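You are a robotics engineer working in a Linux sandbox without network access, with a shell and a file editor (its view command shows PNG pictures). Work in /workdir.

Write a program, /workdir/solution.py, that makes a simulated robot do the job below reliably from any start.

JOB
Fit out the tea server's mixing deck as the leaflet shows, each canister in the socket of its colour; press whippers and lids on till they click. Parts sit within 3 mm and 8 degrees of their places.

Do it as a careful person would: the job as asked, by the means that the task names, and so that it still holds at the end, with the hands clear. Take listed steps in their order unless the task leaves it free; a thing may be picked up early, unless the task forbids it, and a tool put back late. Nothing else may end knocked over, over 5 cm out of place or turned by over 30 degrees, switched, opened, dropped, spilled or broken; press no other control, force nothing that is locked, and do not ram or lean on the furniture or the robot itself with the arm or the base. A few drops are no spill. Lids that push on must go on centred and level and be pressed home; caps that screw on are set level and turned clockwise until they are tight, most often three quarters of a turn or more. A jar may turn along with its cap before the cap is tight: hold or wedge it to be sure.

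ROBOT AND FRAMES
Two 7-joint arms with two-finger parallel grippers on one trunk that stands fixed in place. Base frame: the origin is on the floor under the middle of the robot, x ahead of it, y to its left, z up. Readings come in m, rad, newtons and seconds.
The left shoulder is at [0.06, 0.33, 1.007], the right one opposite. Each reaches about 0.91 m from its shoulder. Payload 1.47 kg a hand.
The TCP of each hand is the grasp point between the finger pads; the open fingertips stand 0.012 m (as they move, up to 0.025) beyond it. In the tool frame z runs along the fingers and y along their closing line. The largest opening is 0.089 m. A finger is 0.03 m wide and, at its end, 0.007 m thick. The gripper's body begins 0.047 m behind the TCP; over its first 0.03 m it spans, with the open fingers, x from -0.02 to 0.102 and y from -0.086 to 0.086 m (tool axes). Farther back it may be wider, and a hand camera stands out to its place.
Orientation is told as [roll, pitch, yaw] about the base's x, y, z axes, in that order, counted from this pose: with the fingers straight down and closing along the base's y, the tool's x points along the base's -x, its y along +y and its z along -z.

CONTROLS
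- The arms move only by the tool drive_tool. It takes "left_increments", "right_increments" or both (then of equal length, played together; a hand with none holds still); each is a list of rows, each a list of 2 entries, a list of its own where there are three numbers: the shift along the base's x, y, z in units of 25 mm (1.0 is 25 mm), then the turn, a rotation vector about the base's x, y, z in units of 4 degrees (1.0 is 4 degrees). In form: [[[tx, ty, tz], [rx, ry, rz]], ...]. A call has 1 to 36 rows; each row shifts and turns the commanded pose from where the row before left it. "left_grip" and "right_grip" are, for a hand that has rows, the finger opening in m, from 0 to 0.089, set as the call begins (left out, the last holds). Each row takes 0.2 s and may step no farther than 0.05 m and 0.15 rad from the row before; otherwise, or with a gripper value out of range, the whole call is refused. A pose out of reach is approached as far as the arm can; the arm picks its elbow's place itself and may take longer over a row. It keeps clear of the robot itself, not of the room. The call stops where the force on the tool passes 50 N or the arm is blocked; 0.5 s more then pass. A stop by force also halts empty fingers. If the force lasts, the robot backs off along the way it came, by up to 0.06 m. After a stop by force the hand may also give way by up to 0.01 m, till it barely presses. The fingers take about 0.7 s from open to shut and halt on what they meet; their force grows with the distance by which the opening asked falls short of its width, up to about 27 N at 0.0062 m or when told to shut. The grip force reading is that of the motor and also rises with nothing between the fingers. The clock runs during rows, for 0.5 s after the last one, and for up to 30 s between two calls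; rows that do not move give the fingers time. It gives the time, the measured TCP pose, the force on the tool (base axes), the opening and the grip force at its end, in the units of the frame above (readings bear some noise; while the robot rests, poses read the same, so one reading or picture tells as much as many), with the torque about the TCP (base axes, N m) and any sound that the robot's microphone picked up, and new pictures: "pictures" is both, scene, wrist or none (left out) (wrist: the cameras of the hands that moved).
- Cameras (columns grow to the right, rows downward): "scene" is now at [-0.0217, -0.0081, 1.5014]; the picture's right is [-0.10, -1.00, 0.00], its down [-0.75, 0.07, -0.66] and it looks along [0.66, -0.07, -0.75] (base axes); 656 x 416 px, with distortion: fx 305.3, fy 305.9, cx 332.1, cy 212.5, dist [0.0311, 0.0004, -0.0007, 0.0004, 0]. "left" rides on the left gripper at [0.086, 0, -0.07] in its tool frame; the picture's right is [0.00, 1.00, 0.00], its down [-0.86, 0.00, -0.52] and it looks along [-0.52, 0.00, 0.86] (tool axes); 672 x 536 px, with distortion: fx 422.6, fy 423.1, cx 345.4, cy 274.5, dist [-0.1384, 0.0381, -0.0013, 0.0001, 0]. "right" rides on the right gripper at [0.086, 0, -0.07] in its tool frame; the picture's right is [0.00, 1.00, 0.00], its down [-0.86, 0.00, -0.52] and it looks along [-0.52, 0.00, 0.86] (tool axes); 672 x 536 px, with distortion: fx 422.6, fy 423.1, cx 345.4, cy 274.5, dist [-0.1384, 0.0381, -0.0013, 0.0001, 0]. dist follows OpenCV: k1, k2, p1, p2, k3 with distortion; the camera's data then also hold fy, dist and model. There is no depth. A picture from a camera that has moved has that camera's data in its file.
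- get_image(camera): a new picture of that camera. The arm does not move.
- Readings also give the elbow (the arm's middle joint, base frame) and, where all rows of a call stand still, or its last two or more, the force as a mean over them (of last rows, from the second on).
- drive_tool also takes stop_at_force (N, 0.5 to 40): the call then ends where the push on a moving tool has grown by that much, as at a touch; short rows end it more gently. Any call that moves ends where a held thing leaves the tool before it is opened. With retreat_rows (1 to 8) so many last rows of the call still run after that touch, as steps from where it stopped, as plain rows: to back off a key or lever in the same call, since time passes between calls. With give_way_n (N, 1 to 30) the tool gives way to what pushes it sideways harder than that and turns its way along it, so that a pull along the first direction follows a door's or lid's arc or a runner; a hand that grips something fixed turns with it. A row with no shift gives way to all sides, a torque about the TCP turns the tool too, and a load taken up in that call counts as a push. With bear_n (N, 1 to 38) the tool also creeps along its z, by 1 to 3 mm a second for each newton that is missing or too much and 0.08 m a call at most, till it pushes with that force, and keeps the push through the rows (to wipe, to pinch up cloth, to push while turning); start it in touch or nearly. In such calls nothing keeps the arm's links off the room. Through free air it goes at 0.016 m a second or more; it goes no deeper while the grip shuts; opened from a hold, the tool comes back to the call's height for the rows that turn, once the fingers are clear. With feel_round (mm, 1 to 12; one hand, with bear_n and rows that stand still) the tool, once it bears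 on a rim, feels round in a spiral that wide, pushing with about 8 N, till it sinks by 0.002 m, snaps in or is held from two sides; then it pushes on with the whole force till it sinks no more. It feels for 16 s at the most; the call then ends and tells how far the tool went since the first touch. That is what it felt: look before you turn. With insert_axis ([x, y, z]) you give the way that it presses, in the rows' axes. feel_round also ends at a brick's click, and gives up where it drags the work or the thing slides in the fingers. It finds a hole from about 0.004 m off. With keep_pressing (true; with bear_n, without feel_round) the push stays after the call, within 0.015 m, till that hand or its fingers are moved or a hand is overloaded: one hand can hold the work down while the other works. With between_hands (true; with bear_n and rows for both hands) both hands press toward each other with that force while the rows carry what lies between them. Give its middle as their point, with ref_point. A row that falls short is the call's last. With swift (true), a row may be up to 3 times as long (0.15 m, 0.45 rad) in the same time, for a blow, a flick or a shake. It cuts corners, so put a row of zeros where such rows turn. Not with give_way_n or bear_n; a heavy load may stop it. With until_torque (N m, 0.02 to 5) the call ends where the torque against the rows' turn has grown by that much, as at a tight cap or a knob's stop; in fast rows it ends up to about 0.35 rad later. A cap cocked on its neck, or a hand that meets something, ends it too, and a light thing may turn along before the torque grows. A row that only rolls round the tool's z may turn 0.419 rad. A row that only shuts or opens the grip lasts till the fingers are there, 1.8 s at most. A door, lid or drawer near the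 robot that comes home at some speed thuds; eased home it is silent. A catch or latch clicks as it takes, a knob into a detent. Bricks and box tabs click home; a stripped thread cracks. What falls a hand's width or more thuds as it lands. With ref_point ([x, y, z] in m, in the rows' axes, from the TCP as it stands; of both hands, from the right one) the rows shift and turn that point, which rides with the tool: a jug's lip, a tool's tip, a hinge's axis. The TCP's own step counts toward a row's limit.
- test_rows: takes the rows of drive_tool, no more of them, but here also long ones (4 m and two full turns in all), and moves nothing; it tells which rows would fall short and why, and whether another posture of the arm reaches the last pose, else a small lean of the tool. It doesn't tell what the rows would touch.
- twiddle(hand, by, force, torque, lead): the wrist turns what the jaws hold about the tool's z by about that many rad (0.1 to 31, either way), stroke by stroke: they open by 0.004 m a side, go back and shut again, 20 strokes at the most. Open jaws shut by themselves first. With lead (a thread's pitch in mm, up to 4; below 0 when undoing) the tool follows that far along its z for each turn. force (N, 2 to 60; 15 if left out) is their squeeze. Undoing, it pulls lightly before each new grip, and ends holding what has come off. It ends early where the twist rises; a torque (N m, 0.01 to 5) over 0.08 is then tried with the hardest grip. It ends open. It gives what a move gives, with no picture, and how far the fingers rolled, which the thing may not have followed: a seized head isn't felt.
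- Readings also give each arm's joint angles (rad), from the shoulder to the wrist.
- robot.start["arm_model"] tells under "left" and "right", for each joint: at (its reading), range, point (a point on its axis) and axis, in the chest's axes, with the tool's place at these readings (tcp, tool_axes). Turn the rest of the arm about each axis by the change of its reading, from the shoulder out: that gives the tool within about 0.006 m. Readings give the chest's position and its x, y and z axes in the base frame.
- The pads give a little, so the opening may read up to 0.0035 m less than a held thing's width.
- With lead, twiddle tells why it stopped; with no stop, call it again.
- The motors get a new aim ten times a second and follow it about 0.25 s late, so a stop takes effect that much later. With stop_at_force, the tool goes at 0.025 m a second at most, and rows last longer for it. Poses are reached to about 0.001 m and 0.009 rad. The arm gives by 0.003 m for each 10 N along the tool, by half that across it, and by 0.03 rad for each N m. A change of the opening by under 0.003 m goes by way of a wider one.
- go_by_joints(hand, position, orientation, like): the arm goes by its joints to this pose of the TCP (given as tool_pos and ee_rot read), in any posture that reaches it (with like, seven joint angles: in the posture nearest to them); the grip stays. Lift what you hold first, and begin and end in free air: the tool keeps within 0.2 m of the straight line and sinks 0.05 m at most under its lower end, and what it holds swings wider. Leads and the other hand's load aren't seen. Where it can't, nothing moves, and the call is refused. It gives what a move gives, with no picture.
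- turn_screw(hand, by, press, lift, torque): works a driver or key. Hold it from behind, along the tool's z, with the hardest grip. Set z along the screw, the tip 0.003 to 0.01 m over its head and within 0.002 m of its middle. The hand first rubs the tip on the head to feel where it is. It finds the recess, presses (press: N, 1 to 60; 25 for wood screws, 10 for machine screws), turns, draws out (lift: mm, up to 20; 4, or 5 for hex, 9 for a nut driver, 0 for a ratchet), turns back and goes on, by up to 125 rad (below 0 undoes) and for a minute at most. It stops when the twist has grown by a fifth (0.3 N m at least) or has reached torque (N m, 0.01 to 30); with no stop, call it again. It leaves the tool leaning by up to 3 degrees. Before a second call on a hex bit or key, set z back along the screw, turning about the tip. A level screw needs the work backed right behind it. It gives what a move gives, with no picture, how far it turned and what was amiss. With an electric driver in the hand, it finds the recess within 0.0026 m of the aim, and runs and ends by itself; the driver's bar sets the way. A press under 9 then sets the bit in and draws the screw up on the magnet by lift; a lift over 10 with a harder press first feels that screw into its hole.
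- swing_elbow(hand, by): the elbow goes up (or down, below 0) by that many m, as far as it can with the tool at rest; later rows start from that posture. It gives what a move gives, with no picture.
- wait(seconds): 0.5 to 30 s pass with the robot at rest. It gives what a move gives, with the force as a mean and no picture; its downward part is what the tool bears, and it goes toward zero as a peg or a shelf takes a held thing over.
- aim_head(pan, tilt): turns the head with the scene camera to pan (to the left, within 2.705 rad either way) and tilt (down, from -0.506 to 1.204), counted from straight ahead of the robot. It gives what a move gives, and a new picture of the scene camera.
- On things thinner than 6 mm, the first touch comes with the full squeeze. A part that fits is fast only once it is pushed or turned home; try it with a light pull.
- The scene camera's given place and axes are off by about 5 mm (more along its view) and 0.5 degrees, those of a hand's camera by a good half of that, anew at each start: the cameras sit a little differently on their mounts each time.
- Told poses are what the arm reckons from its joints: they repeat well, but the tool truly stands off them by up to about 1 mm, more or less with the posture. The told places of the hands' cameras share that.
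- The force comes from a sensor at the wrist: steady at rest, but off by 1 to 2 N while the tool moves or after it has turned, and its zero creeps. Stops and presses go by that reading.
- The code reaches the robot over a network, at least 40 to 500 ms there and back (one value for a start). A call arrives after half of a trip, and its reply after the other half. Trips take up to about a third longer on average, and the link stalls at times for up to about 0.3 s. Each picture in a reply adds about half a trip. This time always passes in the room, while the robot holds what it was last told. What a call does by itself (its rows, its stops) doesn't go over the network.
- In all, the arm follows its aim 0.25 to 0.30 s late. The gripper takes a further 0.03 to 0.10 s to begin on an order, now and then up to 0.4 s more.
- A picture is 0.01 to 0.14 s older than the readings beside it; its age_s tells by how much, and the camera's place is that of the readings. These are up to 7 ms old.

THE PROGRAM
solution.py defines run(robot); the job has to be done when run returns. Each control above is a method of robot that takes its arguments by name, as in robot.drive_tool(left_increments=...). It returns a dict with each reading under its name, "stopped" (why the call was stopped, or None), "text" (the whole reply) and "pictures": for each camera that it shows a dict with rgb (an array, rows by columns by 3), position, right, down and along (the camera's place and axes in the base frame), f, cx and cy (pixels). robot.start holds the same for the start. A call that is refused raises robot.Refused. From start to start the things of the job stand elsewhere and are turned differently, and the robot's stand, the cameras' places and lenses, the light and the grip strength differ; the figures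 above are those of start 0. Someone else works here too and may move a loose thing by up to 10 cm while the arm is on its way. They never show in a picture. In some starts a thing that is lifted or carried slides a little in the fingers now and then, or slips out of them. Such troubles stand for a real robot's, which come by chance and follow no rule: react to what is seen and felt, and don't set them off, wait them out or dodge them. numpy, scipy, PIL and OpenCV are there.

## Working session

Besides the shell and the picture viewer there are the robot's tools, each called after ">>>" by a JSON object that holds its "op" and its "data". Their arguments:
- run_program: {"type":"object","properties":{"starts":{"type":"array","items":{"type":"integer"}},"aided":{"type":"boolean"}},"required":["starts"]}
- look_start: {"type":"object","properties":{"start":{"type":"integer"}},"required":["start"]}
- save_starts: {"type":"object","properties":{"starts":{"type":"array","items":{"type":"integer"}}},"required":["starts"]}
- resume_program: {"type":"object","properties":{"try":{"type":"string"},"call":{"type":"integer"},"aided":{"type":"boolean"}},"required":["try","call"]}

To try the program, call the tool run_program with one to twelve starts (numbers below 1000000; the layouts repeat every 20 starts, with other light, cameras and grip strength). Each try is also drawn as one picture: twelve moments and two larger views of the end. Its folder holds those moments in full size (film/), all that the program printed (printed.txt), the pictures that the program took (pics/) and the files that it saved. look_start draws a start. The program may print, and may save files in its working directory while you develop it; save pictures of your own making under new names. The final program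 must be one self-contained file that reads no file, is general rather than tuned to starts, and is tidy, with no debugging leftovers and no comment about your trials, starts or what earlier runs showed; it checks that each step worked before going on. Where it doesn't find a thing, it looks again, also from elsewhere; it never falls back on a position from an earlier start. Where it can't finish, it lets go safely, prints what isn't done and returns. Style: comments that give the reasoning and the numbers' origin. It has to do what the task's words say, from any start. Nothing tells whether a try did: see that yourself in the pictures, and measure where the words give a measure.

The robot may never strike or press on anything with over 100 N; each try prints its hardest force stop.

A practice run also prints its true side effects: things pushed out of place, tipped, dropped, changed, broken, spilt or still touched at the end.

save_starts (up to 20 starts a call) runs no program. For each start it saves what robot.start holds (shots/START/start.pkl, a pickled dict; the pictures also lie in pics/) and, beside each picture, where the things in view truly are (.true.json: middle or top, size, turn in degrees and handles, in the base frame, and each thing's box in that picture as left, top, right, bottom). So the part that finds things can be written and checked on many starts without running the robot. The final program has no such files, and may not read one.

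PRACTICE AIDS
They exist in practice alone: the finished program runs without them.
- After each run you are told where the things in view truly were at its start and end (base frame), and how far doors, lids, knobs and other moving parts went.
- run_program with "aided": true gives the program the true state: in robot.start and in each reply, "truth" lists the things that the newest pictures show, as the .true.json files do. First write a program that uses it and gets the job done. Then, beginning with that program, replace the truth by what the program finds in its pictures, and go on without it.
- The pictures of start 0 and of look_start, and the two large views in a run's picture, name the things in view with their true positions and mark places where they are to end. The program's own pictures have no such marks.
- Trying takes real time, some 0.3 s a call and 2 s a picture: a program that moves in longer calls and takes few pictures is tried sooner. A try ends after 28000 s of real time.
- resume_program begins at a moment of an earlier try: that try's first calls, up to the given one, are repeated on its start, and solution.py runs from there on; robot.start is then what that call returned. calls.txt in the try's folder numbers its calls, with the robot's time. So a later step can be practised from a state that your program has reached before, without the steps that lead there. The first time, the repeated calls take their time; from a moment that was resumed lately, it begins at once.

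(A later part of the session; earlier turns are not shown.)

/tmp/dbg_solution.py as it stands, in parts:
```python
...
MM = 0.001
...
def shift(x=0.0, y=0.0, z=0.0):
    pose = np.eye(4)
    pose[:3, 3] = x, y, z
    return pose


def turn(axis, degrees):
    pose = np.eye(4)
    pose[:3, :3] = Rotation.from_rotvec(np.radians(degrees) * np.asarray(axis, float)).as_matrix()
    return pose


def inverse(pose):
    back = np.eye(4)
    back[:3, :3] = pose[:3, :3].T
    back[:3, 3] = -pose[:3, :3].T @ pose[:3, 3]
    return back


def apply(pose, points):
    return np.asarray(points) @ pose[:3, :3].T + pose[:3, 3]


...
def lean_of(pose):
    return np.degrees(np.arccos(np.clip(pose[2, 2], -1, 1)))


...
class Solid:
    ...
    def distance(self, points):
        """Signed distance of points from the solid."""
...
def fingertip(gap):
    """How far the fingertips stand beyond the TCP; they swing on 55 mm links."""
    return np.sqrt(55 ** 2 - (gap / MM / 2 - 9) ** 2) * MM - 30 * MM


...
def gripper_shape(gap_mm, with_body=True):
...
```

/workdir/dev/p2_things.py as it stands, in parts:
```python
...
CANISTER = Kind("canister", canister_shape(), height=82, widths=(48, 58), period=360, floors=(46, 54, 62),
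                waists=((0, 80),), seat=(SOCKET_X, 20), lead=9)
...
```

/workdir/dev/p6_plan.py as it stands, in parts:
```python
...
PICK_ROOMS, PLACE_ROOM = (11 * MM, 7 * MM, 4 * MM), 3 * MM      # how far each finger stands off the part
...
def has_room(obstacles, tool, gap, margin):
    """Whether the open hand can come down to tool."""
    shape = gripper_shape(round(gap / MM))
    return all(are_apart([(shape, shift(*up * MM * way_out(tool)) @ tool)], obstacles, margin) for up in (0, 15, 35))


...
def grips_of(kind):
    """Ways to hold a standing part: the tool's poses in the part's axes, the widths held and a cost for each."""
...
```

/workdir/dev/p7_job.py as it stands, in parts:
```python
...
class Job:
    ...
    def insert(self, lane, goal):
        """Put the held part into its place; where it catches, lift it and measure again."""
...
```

>>> {"op": "resume_program", "data": {"try": "027_start522", "call": 275, "aided": true}}

```text
start 522: the program ran to its end; ended at 657 s after 2 calls; force stops 0; side effects: none; picture: runs/028_start522/film.png
truly, at the start (base frame, m): mixing deck middle [0.689, -0.025, 0.77], turned -91.0 degrees; mixing bowl middle [0.565, -0.195, 0.767], turned -91.0 degrees; blue funnel middle [0.658, -0.197, 0.76], turned -91.0 degrees; green canister middle [0.593, 0.226, 0.791], turned -91.0 degrees; mixing bowl middle [0.564, -0.277, 0.767], turned -91.0 degrees; blue funnel middle [0.657, -0.279, 0.76], turned -91.0 degrees; brown canister middle [0.595, 0.308, 0.791], turned -91.0 degrees; mixing bowl middle [0.563, -0.359, 0.767], turned -91.0 degrees; blue funnel middle [0.656, -0.361, 0.76], turned -91.0 degrees; red canister middle [0.592, 0.144, 0.791], turned -91.0 degrees; yellow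 whipper middle [0.729, -0.198, 0.769], turned -91.0 degrees; canister lid middle [0.727, 0.142, 0.758], turned -91.0 degrees; yellow whipper middle [0.728, -0.28, 0.769], turned -91.0 degrees; canister lid middle [0.729, 0.224, 0.758], turned -91.0 degrees; yellow whipper middle [0.727, -0.362, 0.769], turned -91.0 degrees; canister lid middle [0.73, 0.306, 0.758], turned -91.0 degrees
truly, at the end (base frame, m): mixing deck middle [0.69, -0.025, 0.77], turned -91.0 degrees; mixing bowl middle [0.645, 0.053, 0.787], turned -92.0 degrees; blue funnel middle [0.655, 0.054, 0.808], turned -92.0 degrees; green canister middle [0.606, 0.237, 0.791], turned -90.0 degrees; mixing bowl middle [0.644, -0.025, 0.787], turned -91.0 degrees; blue funnel middle [0.654, -0.024, 0.808], turned -92.0 degrees; brown canister middle [0.706, -0.026, 0.811], turned -90.0 degrees; mixing bowl middle [0.643, -0.103, 0.787], turned -90.0 degrees; blue funnel middle [0.653, -0.103, 0.808], turned -92.0 degrees; red canister middle [0.705, -0.104, 0.811], turned -91.0 degrees; canister lid middle [0.727, 0.142, 0.758], turned -91.0 degrees; canister lid middle [0.729, 0.224, 0.758], turned -91.0 degrees; canister lid middle [0.73, 0.306, 0.758], turned -91.0 degrees; beige work board middle [0.69, -0.025, 0.745], turned -91.0 degrees
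right_tool_pos [0.4202, -0.4776, 1.0294]
right_ee_rot [0.0, -0.002, -3.138]
right_wrist_force [0.3, -0.3, 0.5]
right_ft_torque [0.05, 0.07, 0.0]
right_finger_gap 0.0889
right_joint angles [-0.38, -0.3, -0.007, 2.168, -0.003, 1.274, -0.389]
right_elbow [0.0259, -0.3172, 1.302]
stopped None
mixing deck [0.69, -0.025, 0.77] -91.0 0
mixing bowl [0.645, 0.053, 0.787] -92.0 0
blue funnel [0.655, 0.054, 0.808] -92.0 0
green canister [0.606, 0.237, 0.791] -90.0 0
mixing bowl [0.644, -0.025, 0.787] -91.0 0
blue funnel [0.654, -0.024, 0.808] -92.0 0
brown canister [0.706, -0.026, 0.811] -90.0 0
mixing bowl [0.643, -0.103, 0.787] -90.0 0
blue funnel [0.653, -0.103, 0.808] -92.0 0
red canister [0.705, -0.104, 0.811] -91.0 0
yellow whipper [0.654, 0.053, 0.795] -92.0 0
canister lid [0.727, 0.142, 0.758] -91.0 0
canister lid [0.729, 0.224, 0.758] -91.0 0
yellow whipper [0.651, -0.103, 0.795] -92.0 0
canister lid [0.73, 0.306, 0.758] -91.0 0
beige work board [0.69, -0.025, 0.745] -91.0 0
```

```bash
cd /workdir && cp dev/old/final_b.py solution.py && md5sum solution.py && ls runs | tail -3 && ls runs/028*/pics
```

```text
aab817ed9b0a6d01df62c0a4ee494928  solution.py
027_start88005
027_start999990
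028_start522
318_right.json
318_right.png
319_scene.json
319_scene.png
```

```bash
cd /workdir && md5sum solution.py dev/old/final_b.py && python3 - <<'EOF'
import glob,os
d='runs/027_start522'
calls=[l.split() for l in open(d+'/calls.txt')]
pic=[c for c in calls if c[-1] in('get_image','aim_head')]
fs=[os.path.basename(f) for f in sorted(glob.glob(d+'/pics/*.png')) if not os.path.basename(f).startswith('000')]
print(len(pic),len(fs))
for c,f in zip(pic,fs):
    if 266<=int(f[:3])<=286: print(c,f)
EOF
sed -n 232,246p runs/027_start522/calls.txt
```

```text
aab817ed9b0a6d01df62c0a4ee494928  solution.py
aab817ed9b0a6d01df62c0a4ee494928  dev/old/final_b.py
110 110
['229', '497.4', 's', 'get_image'] 266_left.png
['231', '500.8', 's', 'get_image'] 268_left.png
['233', '535.0', 's', 'get_image'] 271_left.png
['237', '546.5', 's', 'get_image'] 275_right.png
['242', '559.8', 's', 'get_image'] 280_left.png
['244', '562.9', 's', 'get_image'] 282_left.png
['246', '566.8', 's', 'get_image'] 285_left.png
232 534.7 s drive_tool
233 535.0 s get_image
234 539.8 s drive_tool
235 541.1 s go_by_joints
236 546.3 s drive_tool
237 546.5 s get_image
238 550.2 s drive_tool
239 551.5 s drive_tool
240 556.0 s drive_tool
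241 559.6 s drive_tool
242 559.8 s get_image
243 562.7 s drive_tool
244 562.9 s get_image
245 566.6 s drive_tool
246 566.8 s get_image
```

```bash
cd /workdir && cat > solution.py <<'EOF'
def run(robot):
    s = robot.start
    for k in ("right_tool_pos", "right_ee_rot", "right_wrist_force", "right_ft_torque", "right_finger_gap", "right_joint angles", "right_elbow", "stopped"):
        print(k, s.get(k))
    r = robot.get_image(camera="right")
    for t in r.get("truth") or []:
        print(t["name"], t["centre"], t["yaw"], t.get("tilt"))
    robot.aim_head(pan=0.2, tilt=0.85)
EOF
```

```text
(no output)
```

>>> {"op": "resume_program", "data": {"try": "027_start522", "call": 238, "aided": true}}

```text
start 522: the program ran to its end; ended at 552 s after 2 calls; force stops 0; side effects: mix tin1 is still touched; picture: runs/029_start522/film.png
truly, at the start (base frame, m): mixing deck middle [0.689, -0.025, 0.77], turned -91.0 degrees; mixing bowl middle [0.565, -0.195, 0.767], turned -91.0 degrees; blue funnel middle [0.658, -0.197, 0.76], turned -91.0 degrees; green canister middle [0.593, 0.226, 0.791], turned -91.0 degrees; mixing bowl middle [0.564, -0.277, 0.767], turned -91.0 degrees; blue funnel middle [0.657, -0.279, 0.76], turned -91.0 degrees; brown canister middle [0.595, 0.308, 0.791], turned -91.0 degrees; mixing bowl middle [0.563, -0.359, 0.767], turned -91.0 degrees; blue funnel middle [0.656, -0.361, 0.76], turned -91.0 degrees; red canister middle [0.592, 0.144, 0.791], turned -91.0 degrees; yellow whipper middle [0.729, -0.198, 0.769], turned -91.0 degrees; canister lid middle [0.727, 0.142, 0.758], turned -91.0 degrees; yellow whipper middle [0.728, -0.28, 0.769], turned -91.0 degrees; canister lid middle [0.729, 0.224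, 0.758], turned -91.0 degrees; yellow whipper middle [0.727, -0.362, 0.769], turned -91.0 degrees; canister lid middle [0.73, 0.306, 0.758], turned -91.0 degrees
truly, at the end (base frame, m): mixing deck middle [0.69, -0.025, 0.77], turned -91.0 degrees; mixing bowl middle [0.645, 0.053, 0.787], turned -92.0 degrees; blue funnel middle [0.655, 0.054, 0.808], turned -92.0 degrees; green canister middle [0.593, 0.227, 0.791], turned -91.0 degrees; mixing bowl middle [0.644, -0.025, 0.787], turned -91.0 degrees; blue funnel middle [0.654, -0.024, 0.808], turned -92.0 degrees; brown canister middle [0.625, 0.155, 0.791], turned -90.0 degrees; mixing bowl middle [0.643, -0.103, 0.787], turned -90.0 degrees; blue funnel middle [0.653, -0.103, 0.808], turned -92.0 degrees; red canister middle [0.705, -0.104, 0.811], turned -91.0 degrees; yellow whipper middle [0.654, 0.053, 0.795], turned -92.0 degrees; canister lid middle [0.727, 0.142, 0.758], turned -91.0 degrees; canister lid middle [0.729, 0.224, 0.758], turned -91.0 degrees; canister lid middle [0.73, 0.306, 0.758], turned -91.0 degrees; beige work board middle [0.689, -0.025, 0.745], turned -91.0 degrees; tea server mixing deck leaflet middle [1.019, -0.023, 0.873], turned -93.0 degrees
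right_tool_pos [0.6473, 0.1569, 0.8454]
right_ee_rot [-0.009, 0.354, -3.14]
right_wrist_force [0.1, 0.1, 0.5]
right_ft_torque [0.0, 0.0, -0.02]
right_finger_gap 0.0619
right_joint angles [0.588, 1.056, 0.344, 0.901, -0.628, 1.011, 1.009]
right_elbow [0.2819, -0.1602, 1.108]
stopped stopped in row 12 (right hand): the force on the tool changed by as much as was asked; the commanded pose now lies on the row's line, as far along as the tool got
mixing deck [0.69, -0.025, 0.77] -91.0 0
mixing bowl [0.645, 0.053, 0.787] -92.0 0
blue funnel [0.655, 0.054, 0.808] -92.0 0
green canister [0.593, 0.227, 0.791] -91.0 0
mixing bowl [0.644, -0.025, 0.787] -91.0 0
blue funnel [0.654, -0.024, 0.808] -92.0 0
brown canister [0.625, 0.155, 0.791] -90.0 0
mixing bowl [0.643, -0.103, 0.787] -90.0 0
blue funnel [0.653, -0.103, 0.808] -92.0 0
red canister [0.705, -0.104, 0.811] -91.0 0
yellow whipper [0.654, 0.053, 0.795] -92.0 0
canister lid [0.727, 0.142, 0.758] -91.0 0
canister lid [0.729, 0.224, 0.758] -91.0 0
yellow whipper [0.651, -0.103, 0.795] -92.0 0
canister lid [0.73, 0.306, 0.758] -91.0 0
beige work board [0.689, -0.025, 0.745] -91.0 0
```

```bash
cd /workdir && cp dev/old/final_b.py solution.py && md5sum solution.py && ls runs | tail -2 && ls runs/029*/pics
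```

```text
aab817ed9b0a6d01df62c0a4ee494928  solution.py
028_start522
029_start522
278_right.json
278_right.png
279_scene.json
279_scene.png
```

View /workdir/runs/029_start522/pics/278_right.png

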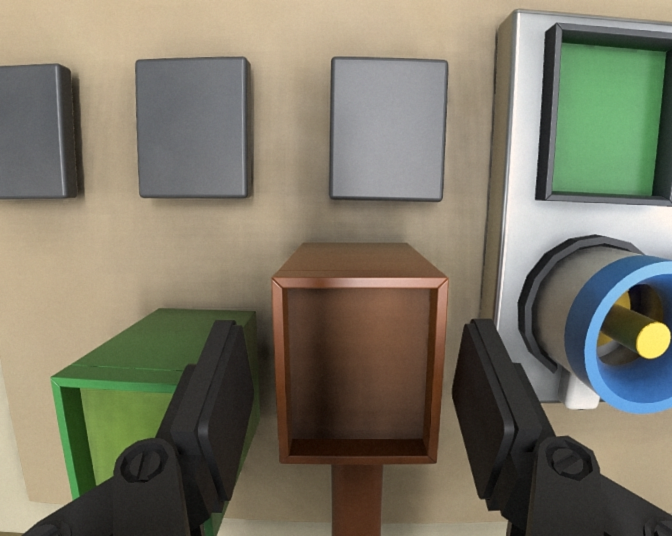

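```bash
cd /workdir/dev && cat > t50.py <<'EOF'
import sys; sys.path.insert(0,'/workdir')
from solution import *
tool=shift(0.6473,0.1569,0.8454); tool[:3,:3]=Rotation.from_euler('xyz',[-0.009,0.354,-3.14]).as_matrix()*[-1,1,-1]
g=gripper_shape(62)
for name,c,yaw in (('green',(0.593,0.226),-1),('brown',(0.625,0.155),0)):
    pose=shift(*c,.75)@turn(Z,yaw)@shift(.0256)
    sk=apply(inverse(tool)@pose,CANISTER.shape.skeleton)
    for k,s in enumerate(g.solids):
        d=s.distance(sk)
        if d.min()<0.008: print(name,k,(s.middle*1e3).round(1),(s.half*1e3).round(1),'dist %.1f'%(d.min()*1e3),(sk[d.argmin()]*1e3).round(1))
print('tip',fingertip(.062)*1e3)
pose=shift(.593,.226,.75)@turn(Z,-1)@shift(.0256)
for x in (-29,-15,0,15,29): print(x,(apply(inverse(tool)@pose,np.array([x,-24,80.5])*MM)*1e3).round(1))
EOF
python3 t50.py
```

```text
green 7 [  0.  -34.5 -13.6] [13.   3.5 34. ] dist 6.0 [ -7.4 -44.   20.2]
green 8 [  0.  -37.  -20.6] [13.  6. 27.] dist 5.2 [-16.1 -44.3  10.3]
brown 0 [  0.   32.2 -15.1] [15.   1.3 32.5] dist 4.9 [ 3.3 26.1 16.9]
brown 1 [  0.   34.5 -13.6] [13.   3.5 34. ] dist 4.9 [ 8.8 26.1 18.9]
brown 2 [  0.   37.  -20.6] [13.  6. 27.] dist 6.7 [-13.   26.   10.9]
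tip 20.408332644514243
-29 [-59.6 -45.3  -5.7]
-15 [-46.5 -45.   -0.9]
0 [-32.4 -44.7   4.3]
15 [-18.3 -44.3   9.5]
29 [ -5.2 -44.   14.4]
```

```bash
cd /workdir/dev && cat > t51.py <<'EOF'
import sys; sys.path.insert(0,'/workdir')
from solution import *
tool=shift(0.6473,0.1569,0.8454); tool[:3,:3]=Rotation.from_euler('xyz',[-0.009,0.354,-3.14]).as_matrix()*[-1,1,-1]
g=gripper_shape(62)
green=shift(.593,.226,.75)@turn(Z,-1)@shift(.0256); brown=shift(.625,.155,.75)@shift(.0256)
G,W,C=grips_of(CANISTER)
T=brown@G; k=[i for i in range(len(T)) if lean_of(inverse(T[i])@tool)<3 and abs(T[i][0,0]-tool[0,0])<.05]
for i in k: print('grip',(T[i][:3,3]*1e3).round(1),C[i],[has_room([(CANISTER.shape,green)],T[i],W[i]+2*r,2.5*MM) for r in PICK_ROOMS])
edge=np.array([[x,-24,80.5] for x in np.arange(-29,29.1,.5)]+[[29,y,80.5] for y in np.arange(-24,24,.5)]+[[29,-24,z] for z in np.arange(0,80,.5)])*MM
for d in range(0,36,3):
    out=[]
    for dy in (0,-1.9):
        p=apply(inverse(shift(y=dy*MM,z=-d*MM)@tool)@green,edge); D=np.array([s.distance(p).min() for s in g.solids]); out.append('%.1f (solid %d)'%(D.min()*1e3,D.argmin()))
    print('z %.1f'%(845.4-d),out)
EOF
python3 t51.py
```

```text
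grip [649.1 155.  822. ] 0.0 [False, False, False]
grip [647.9 155.  830. ] 0.5 [False, True, True]
grip [646.8 155.  838. ] 1.0 [False, True, True]
z 845.4 ['4.9 (solid 8)', '5.7 (solid 8)']
z 842.4 ['2.2 (solid 8)', '3.6 (solid 8)']
z 839.4 ['1.2 (solid 8)', '3.1 (solid 8)']
z 836.4 ['1.1 (solid 8)', '3.0 (solid 8)']
z 833.4 ['1.1 (solid 8)', '3.0 (solid 8)']
z 830.4 ['1.1 (solid 8)', '3.0 (solid 8)']
z 827.4 ['1.1 (solid 8)', '2.0 (solid 9)']
z 824.4 ['-0.6 (solid 9)', '-0.7 (solid 9)']
z 821.4 ['-3.1 (solid 9)', '-3.1 (solid 9)']
z 818.4 ['-5.4 (solid 9)', '-4.6 (solid 9)']
z 815.4 ['-6.5 (solid 9)', '-4.7 (solid 9)']
z 812.4 ['-6.7 (solid 9)', '-4.8 (solid 9)']
```

```bash
cd /workdir/dev && cat > end27.py <<'EOF'
import numpy as np
# reported end poses (mm, degrees), lane by lane: deck | bowls | funnels | green, brown, red canister | whippers | lids
T='''522 690 -25 -91|645 53 -92 644 -24 -91 643 -103 -90|655 54 -92 654 -24 -92 653 -103 -92|708 53 -91 707 -25 -91 705 -104 -91|654 53 -92 653 -25 -92 651 -103 -92|734 53 -91 732 -26 -91 731 -104 -91
523 689 -6 -92|646 74 -92 644 -4 -92 641 -82 -92|655 74 -93 653 -4 -93 650 -83 -94|709 72 -92 705 -6 -92 704 -85 -92|655 73 -94 652 -5 -94 650 -83 -93|734 71 -91 731 -7 -92 729 -85 -92
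524 685 -33 -89|638 44 -90 640 -35 -87 641 -113 -88|648 44 -88 649 -35 -87 651 -113 -89|701 45 -89 702 -34 -89 703 -110 -89|647 44 -88 648 -34 -88 650 -112 -88|726 45 -89 727 -33 -89 729 -110 -89
525 690 -63 -90|644 14 -89 644 -63 -90 645 -141 -89|652 15 -89 653 -63 -89 655 -141 -88|706 15 -90 707 -62 -90 707 -141 -90|653 15 -90 653 -63 -89 653 -141 -90|732 15 -90 733 -62 -90 733 -141 -90
526 690 -53 -91|646 27 -92 644 -52 -90 642 -130 -91|656 26 -93 653 -52 -92 651 -130 -93|708 25 -91 707 -53 -91 705 -131 -91|654 26 -92 653 -52 -93 651 -130 -92|733 24 -91 732 -54 -91 730 -131 -91
527 689 -49 -90|643 30 -89 643 -49 -90 643 -126 -90|653 30 -90 653 -48 -91 653 -127 -91|706 29 -89 706 -48 -90 705 -126 -90|652 29 -90 652 -49 -90 652 -127 -90|731 30 -89 732 -48 -90 730 -126 -90
528 698 -43 -91|654 36 -91 653 -43 -90 652 -120 -91|664 35 -90 662 -43 -91 661 -121 -93|717 35 -91 716 -42 -91 714 -121 -91|662 36 -91 661 -42 -91 661 -120 -91|742 35 -91 741 -43 -91 739 -121 -91
529 684 -10 -89|637 67 -90 638 -11 -88 639 -89 -88|647 68 -89 647 -10 -88 648 -89 -89|699 68 -89 700 -10 -89 702 -87 -89|646 67 -89 647 -11 -88 648 -89 -89|724 69 -89 725 -9 -89 727 -87 -89
7013 693 -35 -91|649 44 -92 648 -35 -91 647 -112 -91|658 44 -92 657 -36 -91 656 -112 -93|711 43 -91 710 -35 -91 709 -113 -90|657 43 -91 656 -35 -92 655 -113 -92|736 43 -90 736 -35 -91 734 -113 -90
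88005 690 -63 -90|644 15 -89 644 -63 -90 645 -141 -91|654 14 -90 653 -63 -89 654 -140 -90|707 14 -90 707 -64 -90 707 -140 -90|653 15 -90 653 -63 -90 653 -141 -90|732 15 -90 732 -63 -90 732 -140 -90
512341 691 -16 -91|647 62 -90 645 -16 -90 644 -94 -90|656 61 -91 655 -15 -93 654 -94 -93|709 62 -91 708 -16 -91 706 -94 -91|655 63 -92 654 -15 -91 652 -93 -92|735 61 -91 733 -17 -91 732 -95 -91
999990 682 -55 -90|635 23 -90 636 -55 -89 637 -133 -88|645 23 -89 646 -55 -89 646 -134 -89|698 23 -90 699 -55 -89 699 -132 -89|644 23 -90 645 -55 -89 645 -133 -89|724 24 -90 724 -54 -89 725 -132 -89'''
EOF
sed -n '/^for l in/,$p' end23.py >> end27.py; python3 end27.py
cd /workdir; md5sum solution.py runs/026_start410/solution.py runs/027_start999990/solution.py; wc -l solution.py; grep -cE "DBG|note\(|STATE|pickle|open\(|truth" solution.py
cat runs/02[67]_*/printed.txt | sed -E 's/the (bowl|whipper|funnel|canister|lid)/the part/; s/(left|right) hand.*/hand/' | sort | uniq -c
```

```text
522 bowl 0.9mm 1deg | funnel 1.5mm 1deg | can 0.7mm 0deg | whip 0.9mm 1deg | lid 1.0mm 0deg
523 bowl 1.0mm 0deg | funnel 1.2mm 2deg | can 1.3mm 0deg | whip 0.8mm 2deg | lid 0.9mm 1deg
524 bowl 1.6mm 2deg | funnel 2.1mm 2deg | can 1.4mm 0deg | whip 0.7mm 1deg | lid 0.8mm 0deg
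525 bowl 1.0mm 1deg | funnel 2.0mm 2deg | can 1.1mm 0deg | whip 0.0mm 1deg | lid 1.4mm 0deg
526 bowl 1.4mm 1deg | funnel 1.7mm 2deg | can 0.6mm 0deg | whip 0.7mm 2deg | lid 1.0mm 0deg
527 bowl 1.0mm 1deg | funnel 1.4mm 1deg | can 1.1mm 1deg | whip 0.0mm 0deg | lid 1.4mm 1deg
528 bowl 1.4mm 1deg | funnel 1.8mm 2deg | can 2.0mm 0deg | whip 1.4mm 0deg | lid 1.2mm 0deg
529 bowl 0.4mm 1deg | funnel 1.5mm 1deg | can 0.7mm 0deg | whip 0.5mm 1deg | lid 1.0mm 0deg
7013 bowl 1.4mm 1deg | funnel 1.9mm 2deg | can 0.9mm 1deg | whip 0.7mm 1deg | lid 1.2mm 1deg
88005 bowl 1.0mm 1deg | funnel 1.4mm 1deg | can 1.1mm 0deg | whip 0.0mm 0deg | lid 1.0mm 0deg
512341 bowl 1.0mm 1deg | funnel 1.8mm 2deg | can 0.6mm 0deg | whip 0.7mm 1deg | lid 0.7mm 0deg
999990 bowl 1.0mm 2deg | funnel 1.4mm 1deg | can 1.1mm 1deg | whip 1.0mm 1deg | lid 1.4mm 1deg
aab817ed9b0a6d01df62c0a4ee494928  solution.py
aab817ed9b0a6d01df62c0a4ee494928  runs/026_start410/solution.py
aab817ed9b0a6d01df62c0a4ee494928  runs/027_start999990/solution.py
1916 solution.py
0
     24 All parts are fitted.
      3 Trouble: something has been moved
      1 Trouble: the hand
     14 Trouble: the part has slid in the fingers
      3 Trouble: the part is no longer where it was
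     10 Trouble: the part slipped out of the hand
```

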